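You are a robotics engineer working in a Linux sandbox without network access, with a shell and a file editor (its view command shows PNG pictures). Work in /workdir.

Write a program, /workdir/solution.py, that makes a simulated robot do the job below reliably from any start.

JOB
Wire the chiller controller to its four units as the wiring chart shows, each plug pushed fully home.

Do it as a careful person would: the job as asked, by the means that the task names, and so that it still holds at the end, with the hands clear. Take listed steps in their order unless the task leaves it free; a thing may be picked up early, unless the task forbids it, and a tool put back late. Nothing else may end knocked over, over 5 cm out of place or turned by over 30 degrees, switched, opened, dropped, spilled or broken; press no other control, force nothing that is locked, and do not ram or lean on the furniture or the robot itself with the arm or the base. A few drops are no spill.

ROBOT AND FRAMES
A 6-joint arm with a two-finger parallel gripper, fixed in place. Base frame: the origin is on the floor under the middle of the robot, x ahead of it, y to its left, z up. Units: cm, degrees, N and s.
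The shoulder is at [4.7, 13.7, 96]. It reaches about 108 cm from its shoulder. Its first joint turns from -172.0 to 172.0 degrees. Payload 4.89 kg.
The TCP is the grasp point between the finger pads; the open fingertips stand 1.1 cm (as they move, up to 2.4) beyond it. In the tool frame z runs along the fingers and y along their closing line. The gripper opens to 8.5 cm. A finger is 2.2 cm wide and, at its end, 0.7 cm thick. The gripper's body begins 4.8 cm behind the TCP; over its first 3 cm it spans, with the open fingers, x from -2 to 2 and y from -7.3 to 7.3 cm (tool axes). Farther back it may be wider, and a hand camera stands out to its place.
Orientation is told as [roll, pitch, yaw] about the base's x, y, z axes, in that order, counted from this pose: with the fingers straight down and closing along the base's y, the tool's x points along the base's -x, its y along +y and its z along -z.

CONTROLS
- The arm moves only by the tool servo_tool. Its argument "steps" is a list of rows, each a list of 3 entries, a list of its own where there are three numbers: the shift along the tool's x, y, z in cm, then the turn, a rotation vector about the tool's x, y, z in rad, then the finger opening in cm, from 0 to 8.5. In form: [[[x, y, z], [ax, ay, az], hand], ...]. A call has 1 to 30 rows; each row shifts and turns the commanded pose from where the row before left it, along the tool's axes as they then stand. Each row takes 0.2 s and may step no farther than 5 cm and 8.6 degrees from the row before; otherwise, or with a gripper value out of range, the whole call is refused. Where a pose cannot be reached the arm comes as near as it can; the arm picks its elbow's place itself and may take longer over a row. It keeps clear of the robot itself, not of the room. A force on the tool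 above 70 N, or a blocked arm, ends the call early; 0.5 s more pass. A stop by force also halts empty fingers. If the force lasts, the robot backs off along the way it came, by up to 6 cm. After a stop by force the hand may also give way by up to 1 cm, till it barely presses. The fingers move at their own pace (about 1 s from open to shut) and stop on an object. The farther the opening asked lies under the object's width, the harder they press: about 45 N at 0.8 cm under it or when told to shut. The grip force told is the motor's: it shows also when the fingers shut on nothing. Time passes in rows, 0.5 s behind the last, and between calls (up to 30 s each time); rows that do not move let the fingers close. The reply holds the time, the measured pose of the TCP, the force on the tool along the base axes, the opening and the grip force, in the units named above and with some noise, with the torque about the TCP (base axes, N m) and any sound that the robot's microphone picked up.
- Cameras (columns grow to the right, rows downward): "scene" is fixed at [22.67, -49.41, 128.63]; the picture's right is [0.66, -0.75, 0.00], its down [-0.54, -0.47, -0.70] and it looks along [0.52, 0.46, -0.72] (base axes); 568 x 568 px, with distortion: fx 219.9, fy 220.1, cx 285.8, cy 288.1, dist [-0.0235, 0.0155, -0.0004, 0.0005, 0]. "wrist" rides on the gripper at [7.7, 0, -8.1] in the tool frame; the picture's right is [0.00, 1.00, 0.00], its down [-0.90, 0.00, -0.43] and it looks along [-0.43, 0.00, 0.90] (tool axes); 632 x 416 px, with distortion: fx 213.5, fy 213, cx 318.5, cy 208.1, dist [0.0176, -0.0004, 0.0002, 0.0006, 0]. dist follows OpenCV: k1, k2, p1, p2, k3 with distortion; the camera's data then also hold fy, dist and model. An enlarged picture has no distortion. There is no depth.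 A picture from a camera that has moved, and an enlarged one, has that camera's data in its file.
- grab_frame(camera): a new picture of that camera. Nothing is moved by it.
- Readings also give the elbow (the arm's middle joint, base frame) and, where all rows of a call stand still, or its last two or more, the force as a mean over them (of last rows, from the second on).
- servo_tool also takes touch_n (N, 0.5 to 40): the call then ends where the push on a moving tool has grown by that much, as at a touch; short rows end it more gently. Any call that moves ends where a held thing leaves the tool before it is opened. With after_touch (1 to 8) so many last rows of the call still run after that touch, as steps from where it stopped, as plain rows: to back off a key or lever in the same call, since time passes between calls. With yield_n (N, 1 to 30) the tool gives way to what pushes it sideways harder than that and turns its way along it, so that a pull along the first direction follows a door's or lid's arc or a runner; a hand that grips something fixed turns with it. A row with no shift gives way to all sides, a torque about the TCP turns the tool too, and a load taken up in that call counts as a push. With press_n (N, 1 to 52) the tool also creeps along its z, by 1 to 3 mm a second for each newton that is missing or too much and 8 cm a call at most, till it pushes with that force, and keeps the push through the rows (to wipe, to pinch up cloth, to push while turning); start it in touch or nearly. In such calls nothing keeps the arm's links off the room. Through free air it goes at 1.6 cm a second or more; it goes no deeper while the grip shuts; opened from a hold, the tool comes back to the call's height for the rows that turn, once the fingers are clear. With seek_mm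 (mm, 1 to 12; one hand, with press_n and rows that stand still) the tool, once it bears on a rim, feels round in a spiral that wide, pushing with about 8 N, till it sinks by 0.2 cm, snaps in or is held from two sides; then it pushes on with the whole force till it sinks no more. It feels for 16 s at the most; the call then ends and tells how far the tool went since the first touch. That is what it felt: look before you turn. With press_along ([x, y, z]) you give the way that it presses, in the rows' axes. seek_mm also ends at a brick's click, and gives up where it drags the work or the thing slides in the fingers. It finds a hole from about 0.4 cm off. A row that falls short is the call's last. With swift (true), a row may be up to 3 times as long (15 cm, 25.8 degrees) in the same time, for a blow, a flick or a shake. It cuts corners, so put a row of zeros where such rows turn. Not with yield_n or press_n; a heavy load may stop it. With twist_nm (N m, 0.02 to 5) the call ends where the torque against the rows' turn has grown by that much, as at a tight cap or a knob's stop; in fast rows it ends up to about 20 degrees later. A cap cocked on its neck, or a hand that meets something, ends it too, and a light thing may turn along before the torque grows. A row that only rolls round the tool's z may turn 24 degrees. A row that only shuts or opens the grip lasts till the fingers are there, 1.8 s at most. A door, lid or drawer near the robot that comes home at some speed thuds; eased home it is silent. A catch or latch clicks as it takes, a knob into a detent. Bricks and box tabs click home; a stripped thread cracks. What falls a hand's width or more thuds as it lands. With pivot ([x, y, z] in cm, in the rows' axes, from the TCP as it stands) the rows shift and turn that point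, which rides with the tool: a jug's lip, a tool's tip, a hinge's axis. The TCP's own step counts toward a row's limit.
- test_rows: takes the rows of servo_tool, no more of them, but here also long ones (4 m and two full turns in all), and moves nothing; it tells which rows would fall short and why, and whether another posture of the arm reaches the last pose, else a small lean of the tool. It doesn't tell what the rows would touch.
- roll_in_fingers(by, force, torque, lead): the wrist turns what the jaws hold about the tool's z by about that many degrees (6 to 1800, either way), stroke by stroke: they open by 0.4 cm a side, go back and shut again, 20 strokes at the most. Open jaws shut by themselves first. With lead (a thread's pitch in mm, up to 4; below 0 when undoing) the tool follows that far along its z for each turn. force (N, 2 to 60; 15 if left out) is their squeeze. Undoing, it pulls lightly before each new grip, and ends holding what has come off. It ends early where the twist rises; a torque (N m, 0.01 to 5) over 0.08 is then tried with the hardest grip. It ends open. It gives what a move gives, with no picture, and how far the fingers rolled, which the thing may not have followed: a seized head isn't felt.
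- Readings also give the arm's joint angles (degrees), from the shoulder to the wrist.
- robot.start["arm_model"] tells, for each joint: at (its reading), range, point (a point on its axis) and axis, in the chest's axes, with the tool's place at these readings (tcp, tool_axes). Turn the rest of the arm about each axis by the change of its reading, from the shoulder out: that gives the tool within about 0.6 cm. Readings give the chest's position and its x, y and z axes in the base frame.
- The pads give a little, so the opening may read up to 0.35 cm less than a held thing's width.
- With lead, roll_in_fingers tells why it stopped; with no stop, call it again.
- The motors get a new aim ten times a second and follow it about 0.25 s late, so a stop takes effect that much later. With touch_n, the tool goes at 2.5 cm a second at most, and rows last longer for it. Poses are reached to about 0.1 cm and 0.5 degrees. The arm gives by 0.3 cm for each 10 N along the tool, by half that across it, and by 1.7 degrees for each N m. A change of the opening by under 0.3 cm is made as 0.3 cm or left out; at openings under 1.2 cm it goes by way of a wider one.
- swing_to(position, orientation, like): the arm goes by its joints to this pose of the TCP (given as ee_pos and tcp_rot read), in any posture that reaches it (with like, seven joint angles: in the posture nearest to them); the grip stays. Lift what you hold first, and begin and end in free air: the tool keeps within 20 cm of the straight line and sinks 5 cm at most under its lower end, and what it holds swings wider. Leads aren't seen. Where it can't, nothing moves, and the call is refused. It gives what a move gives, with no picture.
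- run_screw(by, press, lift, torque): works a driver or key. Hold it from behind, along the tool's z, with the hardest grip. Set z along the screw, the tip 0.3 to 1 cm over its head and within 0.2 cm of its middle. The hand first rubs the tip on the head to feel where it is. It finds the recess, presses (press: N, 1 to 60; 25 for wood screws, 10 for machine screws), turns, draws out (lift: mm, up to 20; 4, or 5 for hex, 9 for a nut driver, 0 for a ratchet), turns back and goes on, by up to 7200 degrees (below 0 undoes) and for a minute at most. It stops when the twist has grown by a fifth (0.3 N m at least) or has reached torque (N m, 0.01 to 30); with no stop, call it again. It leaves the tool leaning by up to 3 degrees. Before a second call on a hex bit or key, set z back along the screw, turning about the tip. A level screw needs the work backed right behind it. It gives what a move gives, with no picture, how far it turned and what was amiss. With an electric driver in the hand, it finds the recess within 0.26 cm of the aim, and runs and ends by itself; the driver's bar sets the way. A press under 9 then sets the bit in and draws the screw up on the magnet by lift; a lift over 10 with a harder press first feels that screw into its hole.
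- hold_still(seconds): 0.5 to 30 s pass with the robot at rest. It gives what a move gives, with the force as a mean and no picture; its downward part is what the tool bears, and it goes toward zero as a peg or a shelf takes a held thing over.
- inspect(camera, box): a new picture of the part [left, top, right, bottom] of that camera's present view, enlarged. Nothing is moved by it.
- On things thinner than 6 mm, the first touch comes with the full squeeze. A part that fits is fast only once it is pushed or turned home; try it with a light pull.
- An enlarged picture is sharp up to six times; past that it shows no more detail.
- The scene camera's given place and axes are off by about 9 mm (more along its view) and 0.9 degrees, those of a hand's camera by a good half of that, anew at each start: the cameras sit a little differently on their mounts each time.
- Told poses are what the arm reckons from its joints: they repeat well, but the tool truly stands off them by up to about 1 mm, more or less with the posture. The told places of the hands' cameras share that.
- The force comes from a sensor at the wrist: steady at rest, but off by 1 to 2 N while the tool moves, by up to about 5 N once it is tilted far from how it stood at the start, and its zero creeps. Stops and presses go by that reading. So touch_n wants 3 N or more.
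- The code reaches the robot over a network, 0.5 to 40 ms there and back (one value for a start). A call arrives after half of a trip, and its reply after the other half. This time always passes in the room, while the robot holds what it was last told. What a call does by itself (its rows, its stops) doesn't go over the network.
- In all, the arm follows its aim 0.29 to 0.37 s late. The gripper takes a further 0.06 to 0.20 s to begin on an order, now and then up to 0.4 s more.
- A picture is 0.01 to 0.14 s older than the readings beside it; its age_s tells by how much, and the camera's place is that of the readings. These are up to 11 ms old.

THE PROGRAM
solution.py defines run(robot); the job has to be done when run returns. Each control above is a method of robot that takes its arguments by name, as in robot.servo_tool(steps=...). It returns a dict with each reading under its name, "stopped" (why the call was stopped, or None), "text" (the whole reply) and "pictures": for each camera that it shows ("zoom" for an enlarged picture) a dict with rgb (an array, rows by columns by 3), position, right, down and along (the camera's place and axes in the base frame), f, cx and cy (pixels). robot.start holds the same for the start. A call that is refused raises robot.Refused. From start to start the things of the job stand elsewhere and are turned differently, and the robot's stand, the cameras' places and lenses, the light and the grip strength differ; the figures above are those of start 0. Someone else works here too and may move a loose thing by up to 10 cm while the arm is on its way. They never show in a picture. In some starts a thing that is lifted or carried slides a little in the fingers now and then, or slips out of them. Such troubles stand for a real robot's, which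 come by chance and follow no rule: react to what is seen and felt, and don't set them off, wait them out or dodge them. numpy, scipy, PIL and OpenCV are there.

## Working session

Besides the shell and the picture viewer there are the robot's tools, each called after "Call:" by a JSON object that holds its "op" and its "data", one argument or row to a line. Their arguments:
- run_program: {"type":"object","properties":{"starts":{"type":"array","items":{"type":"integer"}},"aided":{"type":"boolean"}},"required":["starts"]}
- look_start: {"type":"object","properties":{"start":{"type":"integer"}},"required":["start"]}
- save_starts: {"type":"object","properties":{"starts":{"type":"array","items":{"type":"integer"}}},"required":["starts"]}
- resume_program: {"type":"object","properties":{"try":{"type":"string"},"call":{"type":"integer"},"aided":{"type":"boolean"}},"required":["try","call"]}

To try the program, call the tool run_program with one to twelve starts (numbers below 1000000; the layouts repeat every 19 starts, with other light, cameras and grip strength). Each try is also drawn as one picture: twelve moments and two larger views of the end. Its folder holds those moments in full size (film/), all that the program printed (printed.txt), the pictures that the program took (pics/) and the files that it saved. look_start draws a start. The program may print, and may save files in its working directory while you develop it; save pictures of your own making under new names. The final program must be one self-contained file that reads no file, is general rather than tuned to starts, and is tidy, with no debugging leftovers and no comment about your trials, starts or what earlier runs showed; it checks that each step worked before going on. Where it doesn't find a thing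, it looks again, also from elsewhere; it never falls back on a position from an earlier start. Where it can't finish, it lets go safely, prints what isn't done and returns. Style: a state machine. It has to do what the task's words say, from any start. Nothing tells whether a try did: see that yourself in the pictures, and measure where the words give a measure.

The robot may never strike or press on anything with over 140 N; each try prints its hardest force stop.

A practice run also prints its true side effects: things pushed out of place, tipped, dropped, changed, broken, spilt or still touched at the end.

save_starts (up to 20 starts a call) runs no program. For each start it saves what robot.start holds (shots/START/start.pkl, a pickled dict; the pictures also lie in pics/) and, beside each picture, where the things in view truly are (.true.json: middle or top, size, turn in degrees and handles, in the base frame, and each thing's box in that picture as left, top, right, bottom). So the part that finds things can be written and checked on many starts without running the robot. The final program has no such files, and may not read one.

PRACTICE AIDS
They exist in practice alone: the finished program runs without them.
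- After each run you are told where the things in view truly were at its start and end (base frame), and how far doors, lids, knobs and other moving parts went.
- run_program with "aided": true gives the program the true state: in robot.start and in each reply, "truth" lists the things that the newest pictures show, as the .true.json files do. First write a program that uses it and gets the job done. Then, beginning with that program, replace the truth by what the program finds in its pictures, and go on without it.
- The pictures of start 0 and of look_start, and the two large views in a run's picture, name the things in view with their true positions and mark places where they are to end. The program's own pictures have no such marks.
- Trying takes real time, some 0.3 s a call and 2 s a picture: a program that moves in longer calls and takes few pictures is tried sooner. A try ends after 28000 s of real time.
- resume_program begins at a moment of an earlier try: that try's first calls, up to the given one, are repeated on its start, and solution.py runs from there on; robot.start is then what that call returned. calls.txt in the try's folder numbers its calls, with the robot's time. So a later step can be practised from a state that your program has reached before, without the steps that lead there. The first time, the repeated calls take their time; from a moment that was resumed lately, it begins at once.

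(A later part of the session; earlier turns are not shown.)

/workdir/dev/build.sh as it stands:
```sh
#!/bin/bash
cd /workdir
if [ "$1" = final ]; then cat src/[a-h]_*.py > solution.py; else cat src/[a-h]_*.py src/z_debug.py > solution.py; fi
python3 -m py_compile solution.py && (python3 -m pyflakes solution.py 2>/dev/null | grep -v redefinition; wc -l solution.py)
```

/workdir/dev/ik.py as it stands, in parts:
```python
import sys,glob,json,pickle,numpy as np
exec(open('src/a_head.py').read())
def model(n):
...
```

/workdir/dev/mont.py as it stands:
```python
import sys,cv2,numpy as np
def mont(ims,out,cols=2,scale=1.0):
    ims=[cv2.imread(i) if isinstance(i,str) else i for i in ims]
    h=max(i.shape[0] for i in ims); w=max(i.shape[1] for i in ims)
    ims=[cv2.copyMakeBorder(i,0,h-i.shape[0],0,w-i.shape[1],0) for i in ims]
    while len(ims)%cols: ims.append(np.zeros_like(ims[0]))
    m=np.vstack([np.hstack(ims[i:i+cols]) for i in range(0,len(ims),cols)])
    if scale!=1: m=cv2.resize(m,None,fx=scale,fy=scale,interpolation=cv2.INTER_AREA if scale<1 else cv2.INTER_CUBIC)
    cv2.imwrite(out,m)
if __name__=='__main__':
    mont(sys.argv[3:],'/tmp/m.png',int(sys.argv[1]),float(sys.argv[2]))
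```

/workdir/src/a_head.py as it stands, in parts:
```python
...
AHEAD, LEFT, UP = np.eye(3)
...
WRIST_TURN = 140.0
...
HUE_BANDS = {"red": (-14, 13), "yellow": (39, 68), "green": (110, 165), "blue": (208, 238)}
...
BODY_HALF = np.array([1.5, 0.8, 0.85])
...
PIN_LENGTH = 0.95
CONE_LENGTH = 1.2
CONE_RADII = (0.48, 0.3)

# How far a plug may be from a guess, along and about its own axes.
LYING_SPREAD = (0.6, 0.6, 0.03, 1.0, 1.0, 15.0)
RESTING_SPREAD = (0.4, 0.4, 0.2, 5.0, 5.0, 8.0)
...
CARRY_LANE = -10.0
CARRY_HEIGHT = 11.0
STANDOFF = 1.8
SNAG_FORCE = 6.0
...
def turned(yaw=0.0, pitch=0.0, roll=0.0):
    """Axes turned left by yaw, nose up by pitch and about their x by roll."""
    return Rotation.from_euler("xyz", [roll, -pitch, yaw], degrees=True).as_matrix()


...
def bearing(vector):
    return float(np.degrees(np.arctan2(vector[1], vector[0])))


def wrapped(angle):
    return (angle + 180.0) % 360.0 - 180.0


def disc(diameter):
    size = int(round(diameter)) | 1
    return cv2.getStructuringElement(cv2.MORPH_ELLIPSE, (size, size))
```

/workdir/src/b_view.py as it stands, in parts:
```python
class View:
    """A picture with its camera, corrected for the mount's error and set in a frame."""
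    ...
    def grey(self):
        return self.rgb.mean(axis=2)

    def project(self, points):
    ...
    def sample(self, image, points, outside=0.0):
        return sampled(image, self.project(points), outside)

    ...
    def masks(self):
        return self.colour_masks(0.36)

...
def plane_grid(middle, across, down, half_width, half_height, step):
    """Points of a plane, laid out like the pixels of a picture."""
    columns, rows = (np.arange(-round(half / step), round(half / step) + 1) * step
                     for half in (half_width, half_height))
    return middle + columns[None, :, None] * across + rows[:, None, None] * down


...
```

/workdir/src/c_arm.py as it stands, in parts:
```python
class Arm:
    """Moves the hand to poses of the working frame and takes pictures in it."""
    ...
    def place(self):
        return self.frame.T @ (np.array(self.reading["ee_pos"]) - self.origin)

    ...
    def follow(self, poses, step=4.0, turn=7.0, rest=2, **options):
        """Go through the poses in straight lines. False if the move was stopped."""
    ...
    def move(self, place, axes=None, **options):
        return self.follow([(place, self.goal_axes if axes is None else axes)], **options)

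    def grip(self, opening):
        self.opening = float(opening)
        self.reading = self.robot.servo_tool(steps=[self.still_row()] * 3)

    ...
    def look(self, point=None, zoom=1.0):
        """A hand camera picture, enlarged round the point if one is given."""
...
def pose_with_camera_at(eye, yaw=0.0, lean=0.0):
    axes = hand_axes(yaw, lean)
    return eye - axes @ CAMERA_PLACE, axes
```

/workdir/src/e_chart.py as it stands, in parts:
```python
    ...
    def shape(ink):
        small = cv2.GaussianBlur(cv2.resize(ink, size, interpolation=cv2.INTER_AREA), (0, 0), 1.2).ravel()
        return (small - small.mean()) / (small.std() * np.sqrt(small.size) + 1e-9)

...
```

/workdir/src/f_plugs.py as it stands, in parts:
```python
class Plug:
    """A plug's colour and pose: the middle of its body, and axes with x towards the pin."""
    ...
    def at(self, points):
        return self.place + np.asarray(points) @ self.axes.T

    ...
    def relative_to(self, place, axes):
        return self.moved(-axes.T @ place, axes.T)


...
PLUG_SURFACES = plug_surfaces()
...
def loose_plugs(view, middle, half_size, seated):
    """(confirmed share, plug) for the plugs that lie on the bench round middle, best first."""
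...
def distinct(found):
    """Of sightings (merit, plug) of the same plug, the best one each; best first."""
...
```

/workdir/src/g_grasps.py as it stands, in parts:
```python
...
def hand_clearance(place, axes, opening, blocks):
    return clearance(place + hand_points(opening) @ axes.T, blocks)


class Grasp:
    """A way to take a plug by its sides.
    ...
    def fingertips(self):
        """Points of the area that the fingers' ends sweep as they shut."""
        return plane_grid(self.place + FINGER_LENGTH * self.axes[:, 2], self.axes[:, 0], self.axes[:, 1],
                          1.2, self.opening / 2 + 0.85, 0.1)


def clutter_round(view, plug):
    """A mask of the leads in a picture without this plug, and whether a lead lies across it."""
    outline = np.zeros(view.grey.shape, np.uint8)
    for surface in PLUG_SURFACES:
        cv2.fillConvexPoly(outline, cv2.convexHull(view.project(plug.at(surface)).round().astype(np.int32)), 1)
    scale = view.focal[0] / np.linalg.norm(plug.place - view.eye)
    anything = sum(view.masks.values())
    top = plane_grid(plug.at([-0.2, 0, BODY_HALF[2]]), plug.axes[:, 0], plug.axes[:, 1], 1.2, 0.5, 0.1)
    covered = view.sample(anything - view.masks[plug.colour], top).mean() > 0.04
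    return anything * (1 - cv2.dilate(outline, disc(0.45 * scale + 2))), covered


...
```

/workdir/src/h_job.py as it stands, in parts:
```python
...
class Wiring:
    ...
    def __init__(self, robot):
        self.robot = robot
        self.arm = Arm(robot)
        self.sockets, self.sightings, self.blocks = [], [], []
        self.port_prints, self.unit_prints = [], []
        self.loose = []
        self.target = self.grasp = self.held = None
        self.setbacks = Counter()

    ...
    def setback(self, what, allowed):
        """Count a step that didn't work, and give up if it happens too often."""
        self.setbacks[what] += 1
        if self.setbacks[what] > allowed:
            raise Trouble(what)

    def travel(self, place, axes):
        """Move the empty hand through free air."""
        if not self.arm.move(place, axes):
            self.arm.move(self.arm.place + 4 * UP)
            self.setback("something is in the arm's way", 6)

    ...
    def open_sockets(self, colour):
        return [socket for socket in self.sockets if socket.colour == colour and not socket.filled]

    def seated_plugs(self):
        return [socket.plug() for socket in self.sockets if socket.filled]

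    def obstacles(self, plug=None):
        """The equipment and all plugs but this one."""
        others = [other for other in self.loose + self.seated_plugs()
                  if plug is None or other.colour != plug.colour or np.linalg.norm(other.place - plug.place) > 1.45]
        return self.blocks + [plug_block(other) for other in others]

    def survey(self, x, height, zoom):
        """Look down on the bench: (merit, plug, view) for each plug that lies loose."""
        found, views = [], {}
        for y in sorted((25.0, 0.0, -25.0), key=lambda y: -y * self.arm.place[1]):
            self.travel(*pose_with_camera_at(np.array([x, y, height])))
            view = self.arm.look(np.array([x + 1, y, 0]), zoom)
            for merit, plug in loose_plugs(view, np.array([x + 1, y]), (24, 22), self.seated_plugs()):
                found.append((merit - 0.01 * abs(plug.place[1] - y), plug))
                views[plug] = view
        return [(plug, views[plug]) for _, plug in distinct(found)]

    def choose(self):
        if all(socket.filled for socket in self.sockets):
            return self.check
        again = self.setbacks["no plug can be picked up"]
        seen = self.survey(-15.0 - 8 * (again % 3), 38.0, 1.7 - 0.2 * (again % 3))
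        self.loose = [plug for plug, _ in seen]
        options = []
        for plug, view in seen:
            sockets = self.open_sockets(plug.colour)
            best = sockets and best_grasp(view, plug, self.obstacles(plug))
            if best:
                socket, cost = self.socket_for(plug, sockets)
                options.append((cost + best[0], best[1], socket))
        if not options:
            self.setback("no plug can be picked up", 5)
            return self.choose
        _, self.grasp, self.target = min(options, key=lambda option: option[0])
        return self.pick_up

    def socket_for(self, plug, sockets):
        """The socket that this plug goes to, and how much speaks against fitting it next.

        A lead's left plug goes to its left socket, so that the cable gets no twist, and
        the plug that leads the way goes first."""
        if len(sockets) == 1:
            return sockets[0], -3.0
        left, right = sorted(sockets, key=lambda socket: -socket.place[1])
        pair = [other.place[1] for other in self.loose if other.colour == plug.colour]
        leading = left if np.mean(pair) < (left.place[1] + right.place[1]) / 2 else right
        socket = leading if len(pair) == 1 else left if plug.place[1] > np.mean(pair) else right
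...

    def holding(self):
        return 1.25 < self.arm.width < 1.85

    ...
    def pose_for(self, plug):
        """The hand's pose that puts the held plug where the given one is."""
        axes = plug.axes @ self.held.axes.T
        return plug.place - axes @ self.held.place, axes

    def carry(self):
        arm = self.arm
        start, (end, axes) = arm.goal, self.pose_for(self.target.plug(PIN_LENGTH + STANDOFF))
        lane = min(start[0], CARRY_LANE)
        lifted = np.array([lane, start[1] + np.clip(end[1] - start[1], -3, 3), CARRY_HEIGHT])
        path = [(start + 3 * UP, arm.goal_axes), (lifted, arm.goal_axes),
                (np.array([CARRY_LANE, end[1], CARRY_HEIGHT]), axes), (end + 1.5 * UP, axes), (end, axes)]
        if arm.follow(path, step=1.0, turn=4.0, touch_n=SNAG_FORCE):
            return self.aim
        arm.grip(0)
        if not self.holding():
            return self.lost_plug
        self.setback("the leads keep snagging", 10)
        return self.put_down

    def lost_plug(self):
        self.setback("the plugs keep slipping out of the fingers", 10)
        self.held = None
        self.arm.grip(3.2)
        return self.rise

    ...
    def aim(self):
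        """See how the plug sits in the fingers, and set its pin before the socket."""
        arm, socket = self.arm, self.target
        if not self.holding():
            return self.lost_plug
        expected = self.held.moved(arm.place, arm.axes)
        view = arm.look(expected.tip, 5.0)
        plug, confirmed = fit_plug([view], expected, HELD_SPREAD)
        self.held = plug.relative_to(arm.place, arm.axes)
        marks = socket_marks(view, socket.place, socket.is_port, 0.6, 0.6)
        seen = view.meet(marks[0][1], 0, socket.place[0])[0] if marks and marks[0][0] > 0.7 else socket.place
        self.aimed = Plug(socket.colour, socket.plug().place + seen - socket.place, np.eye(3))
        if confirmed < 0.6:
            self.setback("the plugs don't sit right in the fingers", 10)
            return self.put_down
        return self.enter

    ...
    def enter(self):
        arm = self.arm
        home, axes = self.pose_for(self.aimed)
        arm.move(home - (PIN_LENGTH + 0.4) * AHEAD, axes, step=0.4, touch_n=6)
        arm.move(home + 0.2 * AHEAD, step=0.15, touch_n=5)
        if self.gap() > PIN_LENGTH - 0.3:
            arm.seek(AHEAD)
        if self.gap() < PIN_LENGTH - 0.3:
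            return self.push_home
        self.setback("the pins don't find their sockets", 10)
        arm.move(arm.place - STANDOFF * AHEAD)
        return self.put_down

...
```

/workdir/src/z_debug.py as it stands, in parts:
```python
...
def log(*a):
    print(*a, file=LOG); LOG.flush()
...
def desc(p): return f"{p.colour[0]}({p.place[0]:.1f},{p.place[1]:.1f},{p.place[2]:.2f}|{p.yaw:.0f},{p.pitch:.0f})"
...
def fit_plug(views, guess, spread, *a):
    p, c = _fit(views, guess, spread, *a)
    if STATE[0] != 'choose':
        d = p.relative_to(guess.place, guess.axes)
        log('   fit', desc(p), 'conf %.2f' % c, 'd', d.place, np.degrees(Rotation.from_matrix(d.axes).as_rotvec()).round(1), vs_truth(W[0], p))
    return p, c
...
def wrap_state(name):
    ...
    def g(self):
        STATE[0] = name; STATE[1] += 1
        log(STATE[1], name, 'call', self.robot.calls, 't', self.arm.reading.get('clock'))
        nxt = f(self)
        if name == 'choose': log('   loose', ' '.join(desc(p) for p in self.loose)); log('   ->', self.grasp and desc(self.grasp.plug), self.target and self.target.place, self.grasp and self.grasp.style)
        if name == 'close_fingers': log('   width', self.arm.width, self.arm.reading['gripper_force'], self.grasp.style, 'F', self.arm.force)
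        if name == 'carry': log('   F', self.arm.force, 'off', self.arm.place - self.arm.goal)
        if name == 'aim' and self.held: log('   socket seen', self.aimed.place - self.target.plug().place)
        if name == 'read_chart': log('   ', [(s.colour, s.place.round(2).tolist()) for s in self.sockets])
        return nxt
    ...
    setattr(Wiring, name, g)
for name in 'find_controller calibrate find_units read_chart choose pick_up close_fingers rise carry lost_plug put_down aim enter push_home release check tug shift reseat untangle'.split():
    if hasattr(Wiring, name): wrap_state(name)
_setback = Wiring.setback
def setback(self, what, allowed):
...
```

View /workdir/runs/009_start18/film.png

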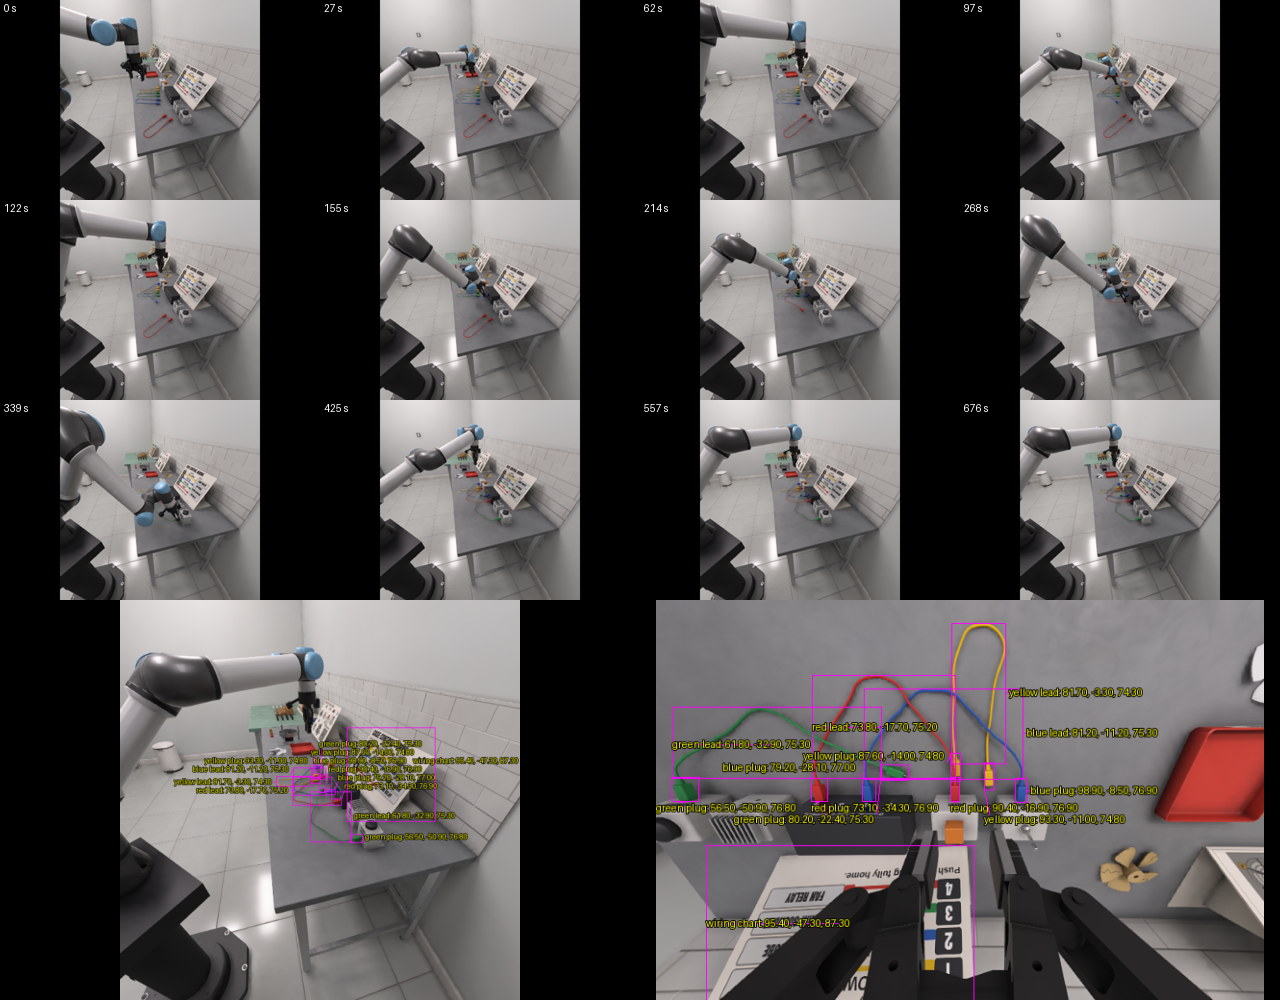

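```bash
cd /workdir && cat > dev/see.py <<'EOF'
"""see.py run cols scale n[.k] ... : montage of the program's pictures by state number (turned upright)"""
import sys,glob,json,time; sys.path[:0]=['dev','.']
from mont import mont
import pickle,numpy as np,cv2
exec(''.join(open(f).read() for f in sorted(glob.glob('src/[a-g]_*.py'))))
np.set_printoptions(precision=2,suppress=True,linewidth=170)
def load(run):
    P=pickle.load(open(glob.glob(f'runs/{run}*/pics.pkl')[0],'rb'))
    for p in P: p['view']=View(p['picture'],p['origin'],p['frame'],p['mount'],p['white'])
    return P
def top(ps,step=0.12):
    grid=plane_grid(np.array([-15,0,0.5]),-LEFT,-AHEAD,42,20,step)
    out=np.zeros(grid.shape,np.float32); best=np.full(grid.shape[:2],1e9)
    for p in ps:
        v=p['view']; im=v.sample(v.rgb,grid); d=np.abs(grid[...,1]-v.eye[1])+1e3*(im.sum(2)==0)
        m=d<best; out[m]=im[m]; best[m]=d[m]
    return np.clip(out,0,255).astype(np.uint8)[...,::-1].copy()
def pick(P,spec):
    n,*k=spec.split('.'); ps=[p for p in P if p['n']==int(n)]
    if k: ps=[ps[int(k[0])]]
    ims=[top(ps)] if ps[0]['state']=='choose' and not k else [p['picture']['rgb'][::-1,::-1,::-1].copy() for p in ps]
    for im in ims: cv2.putText(im,spec+' '+ps[0]['state'],(5,22),0,.7,(255,255,255),2)
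    return ims
if __name__=='__main__':
    P=load(sys.argv[1]); specs=sys.argv[4:]
    if specs==['tops']: specs=[str(n) for n in sorted({p['n'] for p in P if p['state']=='choose'})]
    mont(sum([pick(P,s) for s in specs],[]),'/tmp/m.png',int(sys.argv[2]),float(sys.argv[3]))
EOF
python3 dev/see.py 009 2 0.9 21 37 45 49 46 9 17; grep -A1 close_f runs/009_start18/log.txt | tail -5; ls runs/009_start18
```

```text
81 close_fingers call 342 t 576.5
   SETBACK the plugs can't be gripped
--
87 close_fingers call 366 t 613.1
   SETBACK the plugs can't be gripped
calls.txt
film
film.png
log.txt
pics
pics.pkl
printed.txt
solution.py
```

View /tmp/m.png

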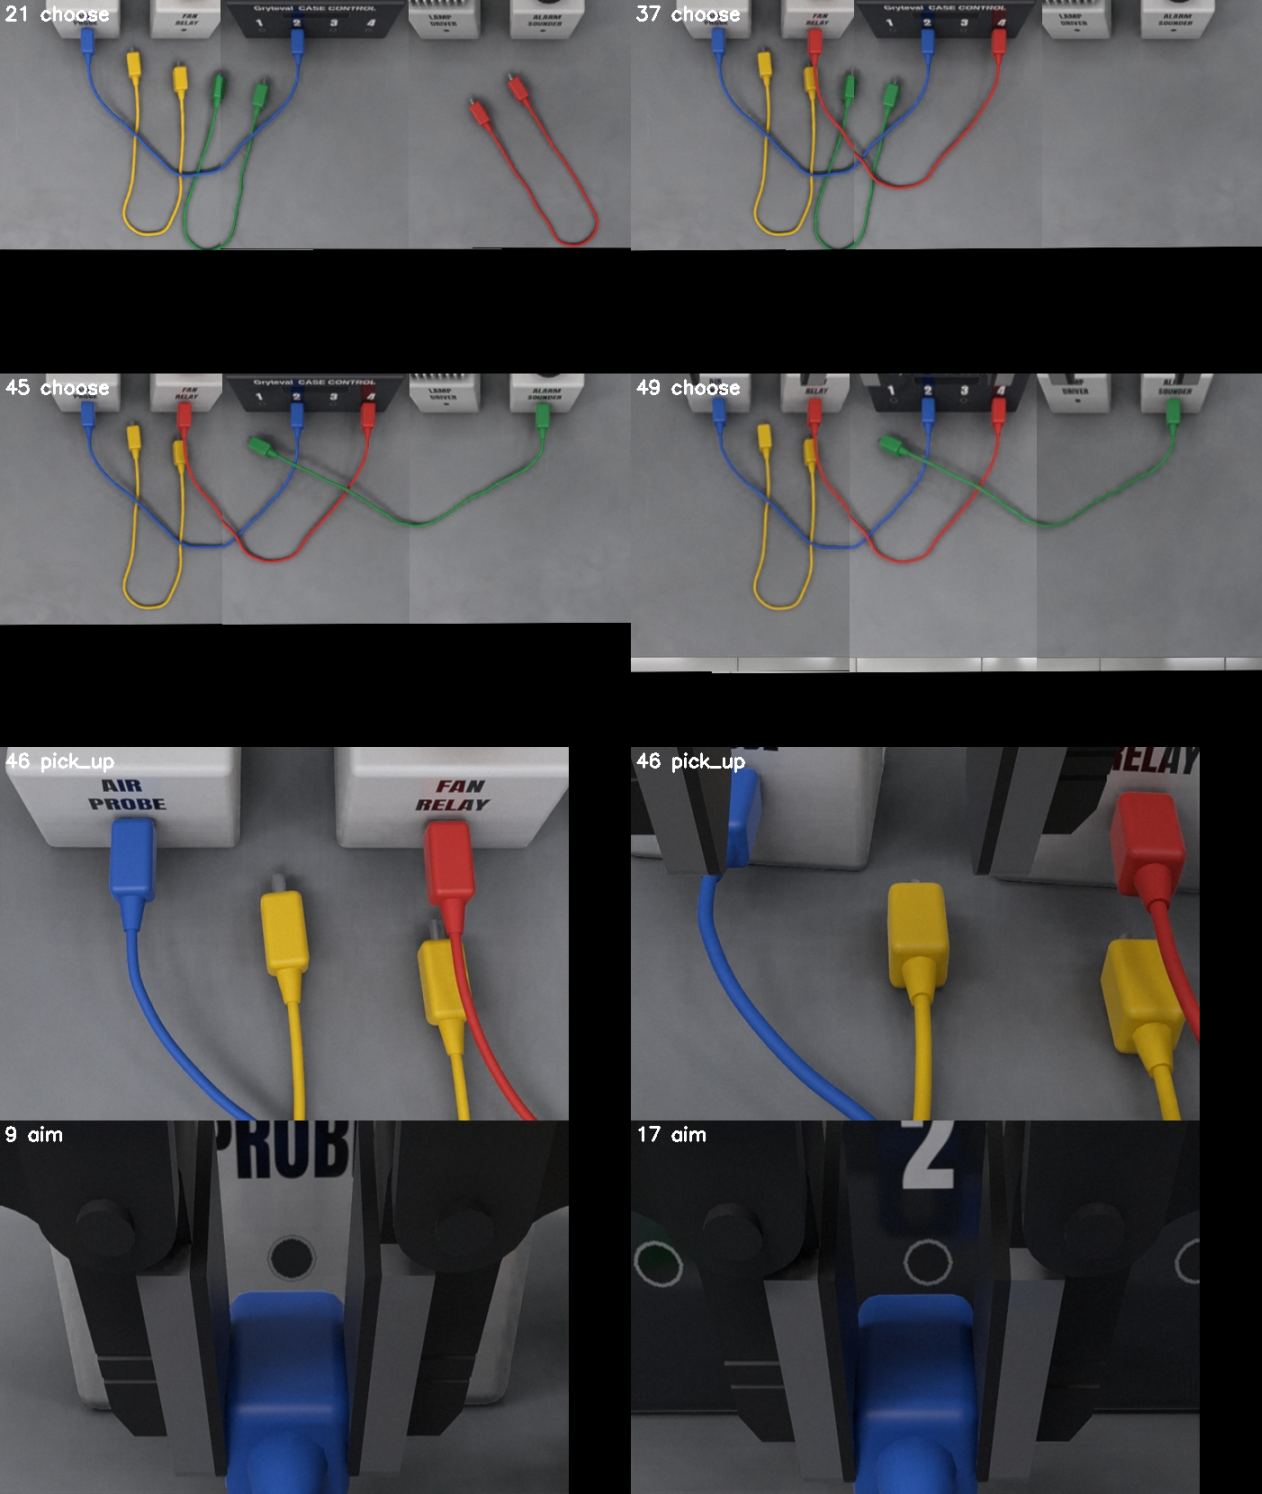

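```bash
cd /workdir && python3 - <<'EOF'
s=open('src/c_arm.py').read()
s=s.replace('''    def grip(self, opening):''','''    def reach(self, place, axes, within=0.3, **options):
        """Go to a pose in free air, and make up for what the arm fell short by. False if it was stopped."""
        for _ in range(2):
            self.goal, self.goal_axes = self.place, self.axes
            if not self.move(place, axes, **options):
                return False
            if self.is_at(place, axes, within):
                break
        return True

    def is_at(self, place, axes, within):
        askew = np.degrees(Rotation.from_matrix(axes.T @ self.axes).magnitude())
        return np.linalg.norm(self.place - place) < within and askew < 1.0 + 2 * within

    def grip(self, opening):''')
open('src/c_arm.py','w').write(s)

s=open('src/g_grasps.py').read()
a=s.index('def clutter_round')
s=s[:a]+'''def clutter_round(view, plug, cable=()):
    """A mask of the leads in a picture, without this plug and the given points of its cable."""
    outline = np.zeros(view.grey.shape, np.uint8)
    scale = view.focal[0] / np.linalg.norm(plug.place - view.eye)
    for surface in PLUG_SURFACES:
        cv2.fillConvexPoly(outline, cv2.convexHull(view.project(plug.at(surface)).round().astype(np.int32)), 1)
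    if len(cable):
        cv2.polylines(outline, [view.project(cable).round().astype(np.int32)], False, 1, max(1, round(0.6 * scale)))
    own = view.masks[plug.colour] * cv2.dilate(outline, disc(0.45 * scale + 2))
    return sum(view.masks.values()) - own


def cable_behind(view, plug, length=11.0, step=0.5):
    """Points of the plug's cable, from the end of its cone on."""
    own = cv2.GaussianBlur(view.masks[plug.colour], (0, 0), 0.15 * view.focal[0] / view.eye[2])
    hidden = 0.4 * (sum(view.masks.values()) - view.masks[plug.colour])
    points, heading = [plug.at([-BODY_HALF[0] - CONE_LENGTH, 0, 0])], plug.yaw + 180
    bends = np.arange(-32, 33, 2.0)
    while len(points) * step < length:
        ways = np.array([turned(heading + bend)[:, 0] for bend in bends])
        probes = points[-1] + ways[:, None] * np.linspace(0.3, 1.6, 8)[None, :, None]
        score = view.sample(np.maximum(own, hidden), probes).mean(axis=1) - 0.002 * np.abs(bends)
        if score.max() < 0.25:
            break
        heading += bends[score.argmax()]
        points.append(points[-1] + step * ways[score.argmax()])
    return np.array(points)


def share_on(view, clutter, grasp):
    """How much of the area that the fingers sweep is taken by leads."""
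    return view.sample(clutter, grasp.fingertips() * [1, 1, 0] + 0.5 * UP).mean()


def is_possible(grasp, blocks):
    within_turn = abs(bearing(-grasp.axes[:, 0])) < WRIST_TURN
    return within_turn and hand_clearance(grasp.place, grasp.axes, grasp.opening, blocks) > 0.25


def best_grasp(view, plug, blocks):
    """(cost, grasp) for the best grasp with which the plug can be pushed home, or None."""
    clutter = clutter_round(view, plug)
    top = plane_grid(plug.at([-0.2, 0, BODY_HALF[2]]), plug.axes[:, 0], plug.axes[:, 1], 1.2, 0.7, 0.1)
    if view.sample(clutter, top).mean() > 0.03:
        return None
    options = []
    for lean, twist, opening in itertools.product((20, 27, 33), (0, -12, 12, -22, 22), (3.2, 2.5)):
        if opening > 3 or abs(twist) < 15:
            cost = 0.03 * (lean - 20) + 0.03 * abs(twist) + 0.4 * (3.2 - opening)
            taken = share_on(view, clutter, Grasp(plug, lean=lean, twist=twist, opening=opening))
            cost, floor = (cost, 0.2) if taken < 0.004 else (cost + 0.6 + 4 * taken, 0.55)
            options.append((cost, Grasp(plug, lean=lean, twist=twist, floor=floor, opening=opening)))
    return cheapest_possible(options, blocks)


def best_pinch(view, plug, blocks):
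    """(cost, grasp) for the best hold on the plug's cone or cable by which to pull it out, or None."""
    cable = cable_behind(view, plug)
    clutter = clutter_round(view, plug, cable)
    spots = [Plug(plug.colour, cable[0], turned(plug.yaw))]
    spots += [Plug(plug.colour, cable[i], turned(bearing(cable[i - 2] - cable[i + 2]))) for i in range(3, len(cable) - 2, 2)]
    options = []
    for number, spot in enumerate(spots):
        spot.place[2] = BODY_HALF[2]
        for lean, twist in itertools.product((10, 25), (0, -20, 20, -38, 38, 180)):
            skew = abs(wrapped(2 * twist)) / 2
            grasp = Grasp(spot, front=1.05, lean=lean, twist=twist, floor=0.08, opening=2.0 + 0.04 * skew)
            cost = 0.12 * number + 0.015 * skew + 0.02 * lean + 0.6 * (twist == 180) + 12 * share_on(view, clutter, grasp)
            options.append((cost, grasp))
    return cheapest_possible(options, blocks)


def cheapest_possible(options, blocks):
    return next((option for option in sorted(options, key=lambda option: option[0]) if is_possible(option[1], blocks)), None)


def hanging_cable(first, second):
    """Roughly where a lead's cable comes to lie between two sockets."""
    span = second[1] - first[1]
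    depth = 4.2 + 0.5 * np.sqrt(max(CABLE_LENGTH ** 2 - span ** 2, 0)) - 2.0
    along = np.linspace(0, 1, 61)
    x = np.interp(along, [0, 0.06, 0.14, 0.42, 0.5, 0.58, 0.86, 0.94, 1], [0, 5, 8, depth - 1, depth, depth - 1, 8, 5, 0])
    y = np.interp(along, [0, 0.06, 0.14, 0.42, 0.5, 0.58, 0.86, 0.94, 1], [0, 0, 0.04, 0.38, 0.5, 0.62, 0.96, 1, 1])
    return np.column_stack([-x, first[1] + span * y])


def free_spot(views, plug, anchor):
    """A clear place for the plug near where it is, within its cable's reach of the anchor."""
    step = 0.25
    grid = plane_grid(np.array([-16.0, 0, 0.5]), AHEAD, LEFT, 16, 40, step)
    nearest = np.argmin([np.abs(grid[..., 1] - view.eye[1]) for view in views], axis=0)
    taken = np.choose(nearest, [view.sample(clutter_round(view, plug, cable_behind(view, plug)), grid) for view in views])
    room = np.minimum(cv2.distanceTransform((taken < 0.3).astype(np.uint8), cv2.DIST_L2, 5) * step, 4.0)
    cost = 3.0 * (4.0 - room) + 0.12 * np.linalg.norm(grid - plug.place, axis=2)
    cost += 9.0 * ((grid[..., 0] > CARRY_LANE) | (grid[..., 0] < -24) | (np.abs(grid[..., 1]) > 34))
    cost += np.maximum(np.linalg.norm(grid - anchor, axis=2) - 0.75 * CABLE_LENGTH, 0)
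    return grid[np.unravel_index(cost.argmin(), cost.shape)] * [1, 1, 0] + BODY_HALF[2] * UP
'''
open('src/g_grasps.py','w').write(s)

s=open('src/a_head.py').read()
s=s.replace('CONE_RADII = (0.48, 0.3)\n','CONE_RADII = (0.48, 0.3)\nCABLE_LENGTH = 42.0\n').replace('CARRY_HEIGHT =','BACK_LANE = -19.0\nCARRY_HEIGHT =')
open('src/a_head.py','w').write(s)

s=open('src/h_job.py').read()
s=s.replace('''        if not self.arm.move(place, axes):
            self.arm.move(self.arm.place + 4 * UP)''','''        if not self.arm.reach(place, axes):
            self.arm.move(self.arm.place + 4 * UP)''')
s=s.replace('''        self.loose = []
''','''        self.loose, self.top_views, self.awkward = [], [], []
''').replace("self.target = self.grasp = self.held = None","self.plug = self.target = self.grasp = self.held = self.aimed = None")
a=s.index('    def survey(');b=s.index('    def holding(')
s=s[:a]+'''    def survey(self, x, height, zoom):
        """Look down on the bench for the plugs that lie loose."""
        found, self.top_views = [], []
        for y in sorted((25.0, 0.0, -25.0), key=lambda y: -y * self.arm.place[1]):
            self.travel(*pose_with_camera_at(np.array([x, y, height])))
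            view = self.arm.look(np.array([x + 1, y, 0]), zoom)
            found += [(merit - 0.01 * abs(plug.place[1] - y), plug)
                      for merit, plug in loose_plugs(view, np.array([x + 1, y]), (24, 22), self.seated_plugs())]
            self.top_views.append(view)
        self.loose = []
        for _, plug in distinct(found):
            if len(self.loose_of(plug.colour)) < len(self.open_sockets(plug.colour)):
                self.loose.append(plug)

    def loose_of(self, colour):
        return [plug for plug in self.loose if plug.colour == colour]

    def failures_at(self, plug):
        return sum(other.colour == plug.colour and np.linalg.norm(other.place - plug.place) < 2 for other in self.awkward)

    def next_of(self, colour):
        """The lead's next plug and its socket.

        The left plug goes to the left socket, so that the cable gets no twist, and the
        plug that leads the way goes first."""
        plugs, sockets = self.loose_of(colour), self.open_sockets(colour)
        way = np.mean([socket.place[1] for socket in sockets]) - np.mean([plug.place[1] for plug in plugs])
        return (max(plugs, key=lambda plug: way * plug.place[1] - 20 * abs(way) * (self.failures_at(plug) > 2)),
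                max(sockets, key=lambda socket: way * socket.place[1]))

    def burial(self, colour, other_colour):
        """How badly the first lead, once it is fitted, would lie over the other one's loose plugs."""
        cable = hanging_cable(*(socket.place for socket in self.sockets if socket.colour == colour))
        gaps = [(np.linalg.norm(cable - plug.place[:2], axis=1).min(), plug) for plug in self.loose_of(other_colour)]
        return sum(np.clip((4.5 - gap) / 2, 0, 1) * (2 if plug.place[0] > CARRY_LANE else 1) for gap, plug in gaps)

    def effort(self, colour):
        """How much speaks against going on with this lead now."""
        plug, _ = self.next_of(colour)
        view = min(self.top_views, key=lambda view: abs(view.eye[1] - plug.place[1]))
        best = best_grasp(view, plug, self.obstacles(plug))
        unseen = len(self.open_sockets(colour)) - len(self.loose_of(colour))
        begun = len(self.open_sockets(colour)) == 1
        return (best[0] if best else 2.0) + 3 * unseen - 5 * begun + 4 * max(self.failures_at(plug) - 1, 0)

    def choose(self):
        if all(socket.filled for socket in self.sockets):
            return self.check
        again = self.setbacks["a plug can't be found"]
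        self.survey(-15.0 - 5 * (again % 3), 38.0, 1.7 - 0.2 * (again % 3))
        efforts = {colour: self.effort(colour) for colour in HUE_BANDS if self.loose_of(colour)}
        if not efforts:
            self.setback("a plug can't be found", 5)
            return self.choose
        burials = {pair: self.burial(*pair) for pair in itertools.permutations(efforts, 2)}
        order = min(itertools.permutations(efforts),
                    key=lambda order: efforts[order[0]] + sum(burials[pair] for pair in itertools.combinations(order, 2)))
        self.plug, self.target = self.next_of(order[0])
        return self.study

    def study(self):
        """Look closely at the chosen plug and decide how to take it."""
        x, y, _ = self.plug.place
        self.travel(*pose_with_camera_at(np.array([min(x - 1.5, -5.0), y, 31.0]), 0, 8))
        self.above = self.arm.look(self.plug.at([-2, 0, 0]), 3.6)
        plug, confirmed = fit_plug([self.above], self.plug, LYING_SPREAD)
        if confirmed < 0.4:
            self.setback("the plugs don't lie as they seemed to", 12)
            return self.choose
        self.plug = plug
        best = not self.failures_at(plug) and best_grasp(self.above, plug, self.obstacles(plug))
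        if best:
            self.grasp = best[1]
            return self.pick_up
        best = best_pinch(self.above, plug, self.obstacles(plug))
        if best:
            self.grasp = best[1]
            return self.pull_out
        return self.failed_at_plug("the fingers don't get to a plug")

    def failed_at_plug(self, what):
        self.awkward.append(self.plug)
        self.setback(what, 12)
        return self.rise

    def hover(self):
        self.arm.opening = self.grasp.opening
        self.travel(self.grasp.place + 17 * UP, self.grasp.axes)
        self.travel(self.grasp.place + 4.5 * UP, self.grasp.axes)

    def descend(self):
        """Lower the open fingers to the grasp. False if they don't get there."""
        arm, grasp = self.arm, self.grasp
        arm.reach(grasp.place + 2.8 * UP, grasp.axes, within=0.15, step=1.0, touch_n=8)
        if arm.is_at(grasp.place + 2.8 * UP, grasp.axes, 0.4):
            arm.move(grasp.place, step=0.4, touch_n=5)
        return arm.is_at(grasp.place, grasp.axes, 0.45)

    def pick_up(self):
        arm = self.arm
        self.hover()
        plug, confirmed = fit_plug([self.above, arm.look(self.plug.place, 5.0)], self.plug, RESTING_SPREAD)
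        self.grasp = Grasp(plug, **self.grasp.style)
        if confirmed < 0.45 or not self.descend():
            return self.failed_at_plug("the fingers don't get to a plug")
        self.held = self.grasp.aligned.relative_to(arm.place, arm.axes)
        self.held.place[1] = 0.0
        arm.grip(0)
        if self.holding():
            return self.carry
        arm.grip(self.grasp.opening)
        self.held = None
        return self.failed_at_plug("a plug can't be gripped")

    def spot_for(self, plug):
        partners = [other for other in self.loose + self.seated_plugs() if other.colour == plug.colour]
        anchor = max(partners, key=lambda other: np.linalg.norm(other.place - self.plug.place), default=plug)
        return free_spot(self.top_views, plug, anchor.place)

    def pull_out(self):
        """Draw a plug that can't be taken where it lies to a clear place, by its cone or cable."""
        arm, grasp = self.arm, self.grasp
        self.hover()
        if not self.descend():
            return self.failed_at_plug("the fingers don't get to a plug")
        arm.grip(0)
        if not 0.08 < arm.width < 1.3:
            arm.grip(grasp.opening)
            return self.failed_at_plug("a plug can't be gripped")
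        drawn = grasp.place + 1.2 * UP - 5 * grasp.plug.axes[:, 0]
        drawn[0] = min(drawn[0], grasp.place[0])
        hand_yaw = bearing(-grasp.axes[:, 0])
        reversed_hand = abs(grasp.style["twist"]) > 90
        yaw = np.sign(hand_yaw) * WRIST_TURN if reversed_hand else np.clip(hand_yaw, -25, 25)
        pointing = turned(yaw + 180 * reversed_hand)[:, 0]
        end = self.spot_for(self.plug) - np.linalg.norm(self.plug.place - grasp.plug.place) * pointing
        end[2] = grasp.place[2] + 0.5
        axes = turned(yaw - hand_yaw) @ grasp.axes
        lane = np.array([min(drawn[0], CARRY_LANE), drawn[1], 8.0])
        arm.follow([(grasp.place + 0.6 * UP, grasp.axes), (drawn, grasp.axes), (lane, grasp.axes),
                    (end + 3 * pointing + 4 * UP, axes), (end, axes)], step=1.0, turn=4.0, touch_n=SNAG_FORCE)
        arm.grip(2.0)
        self.setback("the plugs can't be laid clear", 14)
        return self.rise

'''+s[b:]
a=s.index('    def carry(');b=s.index('    def lost_plug(')
s=s[:a]+'''    def carry(self):
        arm = self.arm
        start, (end, axes) = arm.goal, self.pose_for(self.target.plug(PIN_LENGTH + STANDOFF))
        lane = BACK_LANE if len(self.open_sockets(self.target.colour)) == 2 else CARRY_LANE
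        lifted = np.array([min(start[0], CARRY_LANE), start[1] + np.clip(end[1] - start[1], -3, 3), CARRY_HEIGHT])
        path = [(start + 3 * UP, arm.goal_axes), (lifted, arm.goal_axes),
                (np.array([lane, end[1], CARRY_HEIGHT]), axes), (end + 2.5 * UP - AHEAD, axes), (end, axes)]
        if arm.follow(path, step=1.0, turn=4.0, touch_n=SNAG_FORCE):
            return self.aim
        arm.grip(0)
        if not self.holding():
            return self.lost_plug
        self.setback("the leads keep snagging", 10)
        return self.put_down

'''+s[b:]
s=s.replace("view = arm.look(expected.tip, 5.0)","view = arm.look(expected.at([-0.4, 0, 0]), 3.8)")
s=s.replace("arm.move(home - (PIN_LENGTH + 0.4) * AHEAD, axes, step=0.4, touch_n=6)","arm.reach(home - (PIN_LENGTH + 0.5) * AHEAD, axes, within=0.1, step=0.4, touch_n=6)")
open('src/h_job.py','w').write(s)

s=open('src/z_debug.py').read()
s=s.replace("log('   ->', self.grasp and desc(self.grasp.plug), self.target and self.target.place, self.grasp and self.grasp.style)","log('   ->', self.plug and desc(self.plug), self.target and self.target.place)")
s=s.replace("        if name == 'close_fingers': log('   width', self.arm.width, self.arm.reading['gripper_force'], self.grasp.style, 'F', self.arm.force)\n","        if name == 'study' and self.grasp: log('   ', desc(self.grasp.plug), self.grasp.style)\n")
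s=s.replace("check tug shift","check study pull_out shift")
s=s.replace("_setback = Wiring","""_grip = Arm.grip
def grip(self, o):
    _grip(self, o)
    if o == 0: log('   width', self.width, self.reading['gripper_force'], 'F', self.force, 'off', self.place - self.goal)
Arm.grip = grip
_setback = Wiring""")
open('src/z_debug.py','w').write(s)
EOF
dev/build.sh
```

```text
1320 solution.py
```

Call:
{"op": "run_program", "data": {
  "starts": [18,1,7,2],
  "aided": true
}}

```text
start 18: the program ran to its end; ended at 637 s after 321 calls; force stops 2, the hardest at 99 N; side effects: none; picture: runs/010_start18/film.png
truly, at the start (base frame, cm): red lead middle [43.0, -39.3, 74.3]; red plug middle [56.1, -39.2, 74.8], turned -103.0 degrees; red plug middle [54.8, -45.1, 74.8], turned -103.0 degrees; blue lead middle [64.6, -13.8, 74.3]; blue plug middle [72.5, -24.2, 74.8], turned -156.0 degrees; blue plug middle [67.0, -26.7, 74.8], turned -156.0 degrees; yellow lead middle [81.7, -3.4, 74.3]; yellow plug middle [93.3, -11.0, 74.8], turned -129.0 degrees; yellow plug middle [87.6, -14.0, 74.8], turned -131.0 degrees; green lead middle [74.1, -7.7, 74.3]; green plug middle [83.2, -16.9, 74.8], turned -145.0 degrees; green plug middle [78.4, -20.2, 74.8], turned -150.0 degrees
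truly, at the end (base frame, cm): red lead middle [68.0, -20.8, 75.4]; red plug middle [82.7, -16.9, 74.8], turned -88.0 degrees; red plug middle [72.9, -34.2, 76.9], turned -134.0 degrees; blue lead middle [81.4, -11.1, 75.2]; blue plug middle [98.9, -8.5, 77.0], turned -133.0 degrees; blue plug middle [79.3, -28.1, 77.0], turned -135.0 degrees; yellow lead middle [66.2, -25.4, 75.6]; yellow plug middle [82.4, -25.0, 77.0], turned -135.0 degrees; yellow plug middle [65.0, -42.4, 77.0], turned -135.0 degrees; green lead middle [60.3, -33.4, 75.8]; green plug middle [76.2, -31.2, 77.0], turned -135.0 degrees; green plug middle [56.5, -50.8, 77.0], turned -136.0 degrees; wiring chart middle [95.4, -47.3, 87.3], turned -131.0 degrees; cracked impeller middle [133.4, -3.3, 75.4], turned -135.0 degrees; scrap tray middle [123.1, 19.0, 75.5], turned -135.0 degrees
the green lead's plug at its unit 1.0 [ 0.01  0.04 -0.01]
the yellow lead's plug at its unit 1.0 [ 0.01  0.03 -0.01]
the red lead's plug at the controller 1.0 [-0.22 -0.01 -0.01]
the green lead's plug at the controller 1.0 [ 0.03  0.05 -0.01]
the blue lead's plug at the controller 1.0 [ 0.05  0.02 -0.01]
the yellow lead's plug at the controller 1.0 [ 0.04  0.04 -0.01]
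the red lead's plug at its unit 0.0 [0. 0. 0.]
the blue lead's plug at its unit 0.92 [-0.01 -0.06 -0.01]
SUMMARY filled 8 {"the plugs can't be laid clear": 2, "something is in the arm's way": 2} cpu 10

start 1: the program ran to its end; ended at 672 s after 338 calls; force stops 1, the hardest at 91 N; side effects: none; picture: runs/010_start1/film.png
truly, at the start (base frame, cm): red lead middle [48.7, -38.1, 74.3]; red plug middle [54.1, -50.1, 74.8], turned -169.0 degrees; red plug middle [48.2, -51.2, 74.8], turned -169.0 degrees; blue lead middle [58.6, -27.6, 74.5]; blue plug middle [66.5, -38.1, 74.8], turned -157.0 degrees; blue plug middle [60.9, -40.4, 74.8], turned -151.0 degrees; yellow lead middle [72.6, -20.1, 74.3]; yellow plug middle [85.7, -20.8, 74.8], turned -106.0 degrees; yellow plug middle [84.0, -26.6, 74.8], turned -106.0 degrees; green lead middle [58.8, -25.4, 74.5]; green plug middle [71.9, -24.9, 74.8], turned -101.0 degrees; green plug middle [70.7, -30.6, 74.9], turned -100.0 degrees
truly, at the end (base frame, cm): red lead middle [70.4, -22.1, 76.1]; red plug middle [86.8, -20.5, 77.0], turned -133.0 degrees; red plug middle [69.5, -37.9, 77.0], turned -135.0 degrees; blue lead middle [77.7, -9.8, 75.3]; blue plug middle [95.4, -11.8, 77.0], turned -138.0 degrees; blue plug middle [71.7, -23.9, 74.8], turned -163.0 degrees; yellow lead middle [65.7, -32.0, 77.0]; yellow plug middle [61.5, -45.9, 77.0], turned 24.0 degrees; yellow plug middle [78.9, -28.5, 76.9], turned 144.0 degrees; green lead middle [55.8, -37.0, 75.0]; green plug middle [72.6, -34.8, 77.0], turned -135.0 degrees; cracked impeller middle [129.9, -6.8, 75.4], turned -135.0 degrees; scrap tray middle [119.6, 15.5, 75.5], turned -135.0 degrees
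the green lead's plug at its unit 1.0 [-0.    0.07 -0.01]
the yellow lead's plug at its unit 0.74 [-0.07  0.04  0.  ]
the red lead's plug at the controller 1.0 [-0.01  0.01 -0.01]
the green lead's plug at the controller 1.0 [-0.   -0.01 -0.01]
the blue lead's plug at the controller 0.0 [0. 0. 0.]
the yellow lead's plug at the controller 0.8 [-0.07  0.03  0.  ]
the red lead's plug at its unit 1.0 [-0.04 -0.05 -0.01]
the blue lead's plug at its unit 1.0 [-0.1   0.12 -0.01]
SUMMARY filled 8 {"the plugs can't be laid clear": 3, "something is in the arm's way": 1} cpu 11

start 7: the program ran to its end; ended at 683 s after 341 calls; force stops 0; side effects: none; picture: runs/010_start7/film.png
truly, at the start (base frame, cm): red lead middle [34.6, -38.0, 74.3]; red plug middle [46.0, -44.5, 74.8], turned -133.0 degrees; red plug middle [41.9, -48.9, 74.8], turned -133.0 degrees; blue lead middle [55.9, -24.5, 74.4]; blue plug middle [64.2, -34.2, 74.8], turned -159.0 degrees; blue plug middle [58.6, -36.3, 74.8], turned -159.0 degrees; yellow lead middle [75.9, 0.1, 74.3]; yellow plug middle [88.0, -4.9, 74.8], turned -126.0 degrees; yellow plug middle [84.5, -9.8, 74.8], turned -126.0 degrees; green lead middle [49.0, -18.2, 74.3]; green plug middle [61.8, -20.6, 74.8], turned -114.0 degrees; green plug middle [59.4, -26.1, 74.8], turned -114.0 degrees
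truly, at the end (base frame, cm): red lead middle [60.9, -20.8, 75.4]; red plug middle [79.3, -20.3, 77.0], turned -130.0 degrees; red plug middle [53.7, -37.7, 75.0], turned 168.0 degrees; blue lead middle [71.3, -14.8, 75.1]; blue plug middle [88.3, -12.0, 77.1], turned -134.0 degrees; blue plug middle [68.7, -31.6, 77.0], turned -136.0 degrees; yellow lead middle [54.2, -30.9, 75.1]; yellow plug middle [71.8, -28.6, 77.0], turned -133.0 degrees; yellow plug middle [54.4, -46.0, 77.0], turned -135.0 degrees; green lead middle [50.2, -36.9, 75.5]; green plug middle [65.6, -34.8, 77.0], turned -135.0 degrees; green plug middle [46.0, -54.4, 77.0], turned -136.0 degrees; cracked impeller middle [122.8, -6.8, 75.4], turned -135.0 degrees; scrap tray middle [112.5, 15.5, 75.5], turned -135.0 degrees; wiring chart middle [84.8, -51.2, 87.3], turned -139.0 degrees
the green lead's plug at its unit 1.0 [ 0.03  0.04 -0.01]
the yellow lead's plug at its unit 1.0 [ 0.03 -0.02 -0.01]
the red lead's plug at the controller 0.0 [0. 0. 0.]
the green lead's plug at the controller 1.0 [ 0.05  0.   -0.01]
the blue lead's plug at the controller 1.0 [ 0.03  0.02 -0.01]
the yellow lead's plug at the controller 1.0 [ 0.05 -0.08 -0.01]
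the red lead's plug at its unit 1.0 [-0.49 -0.22 -0.01]
the blue lead's plug at its unit 0.99 [ 0.01 -0.04 -0.  ]
SUMMARY filled 8 {'the leads keep snagging': 1, "the plugs can't be laid clear": 1} cpu 11

start 2: the program ran to its end; ended at 688 s after 343 calls; force stops 0; side effects: none; picture: runs/010_start2/film.png
truly, at the start (base frame, cm): red lead middle [40.7, -28.9, 74.3]; red plug middle [45.1, -41.3, 74.8], turned -173.0 degrees; red plug middle [39.1, -41.9, 74.8], turned -174.0 degrees; blue lead middle [44.1, -42.2, 74.3]; blue plug middle [57.3, -42.3, 74.8], turned -105.0 degrees; blue plug middle [55.7, -48.1, 74.8], turned -105.0 degrees; yellow lead middle [66.9, -12.3, 74.3]; yellow plug middle [79.9, -12.8, 74.8], turned -105.0 degrees; yellow plug middle [78.3, -18.6, 74.8], turned -105.0 degrees; green lead middle [58.7, -28.1, 74.3]; green plug middle [68.6, -36.7, 74.8], turned -144.0 degrees; green plug middle [63.7, -40.1, 74.8], turned -144.0 degrees
truly, at the end (base frame, cm): red lead middle [64.1, -30.1, 77.1]; red plug middle [79.9, -27.6, 77.0], turned 79.0 degrees; red plug middle [62.2, -44.6, 77.0], turned 44.0 degrees; blue lead middle [70.3, -23.9, 75.2]; blue plug middle [88.3, -19.1, 77.0], turned -134.0 degrees; blue plug middle [68.7, -38.8, 77.0], turned -134.0 degrees; yellow lead middle [56.3, -35.5, 75.1]; yellow plug middle [71.8, -35.6, 77.0], turned -135.0 degrees; yellow plug middle [54.4, -52.9, 77.0], turned -137.0 degrees; green lead middle [48.6, -44.1, 75.0]; green plug middle [65.6, -41.8, 76.9], turned -135.0 degrees; green plug middle [46.0, -61.4, 77.0], turned -137.0 degrees; cracked impeller middle [122.8, -13.9, 75.4], turned -135.0 degrees; scrap tray middle [112.5, 8.4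, 75.5], turned -135.0 degrees
the green lead's plug at its unit 1.0 [ 0.02  0.1  -0.01]
the yellow lead's plug at its unit 1.0 [-0.    0.1  -0.01]
the red lead's plug at the controller 1.0 [-0.38  0.09 -0.  ]
the green lead's plug at the controller 1.0 [-0.03  0.03 -0.01]
the blue lead's plug at the controller 1.0 [ 0.05  0.02 -0.01]
the yellow lead's plug at the controller 1.0 [ 0.02  0.02 -0.01]
the red lead's plug at its unit 0.78 [0.03 0.03 0.  ]
the blue lead's plug at its unit 1.0 [ 0.01 -0.   -0.01]
SUMMARY filled 8 {"the fingers don't get to a plug": 1, "the plugs can't be laid clear": 2} cpu 11
```

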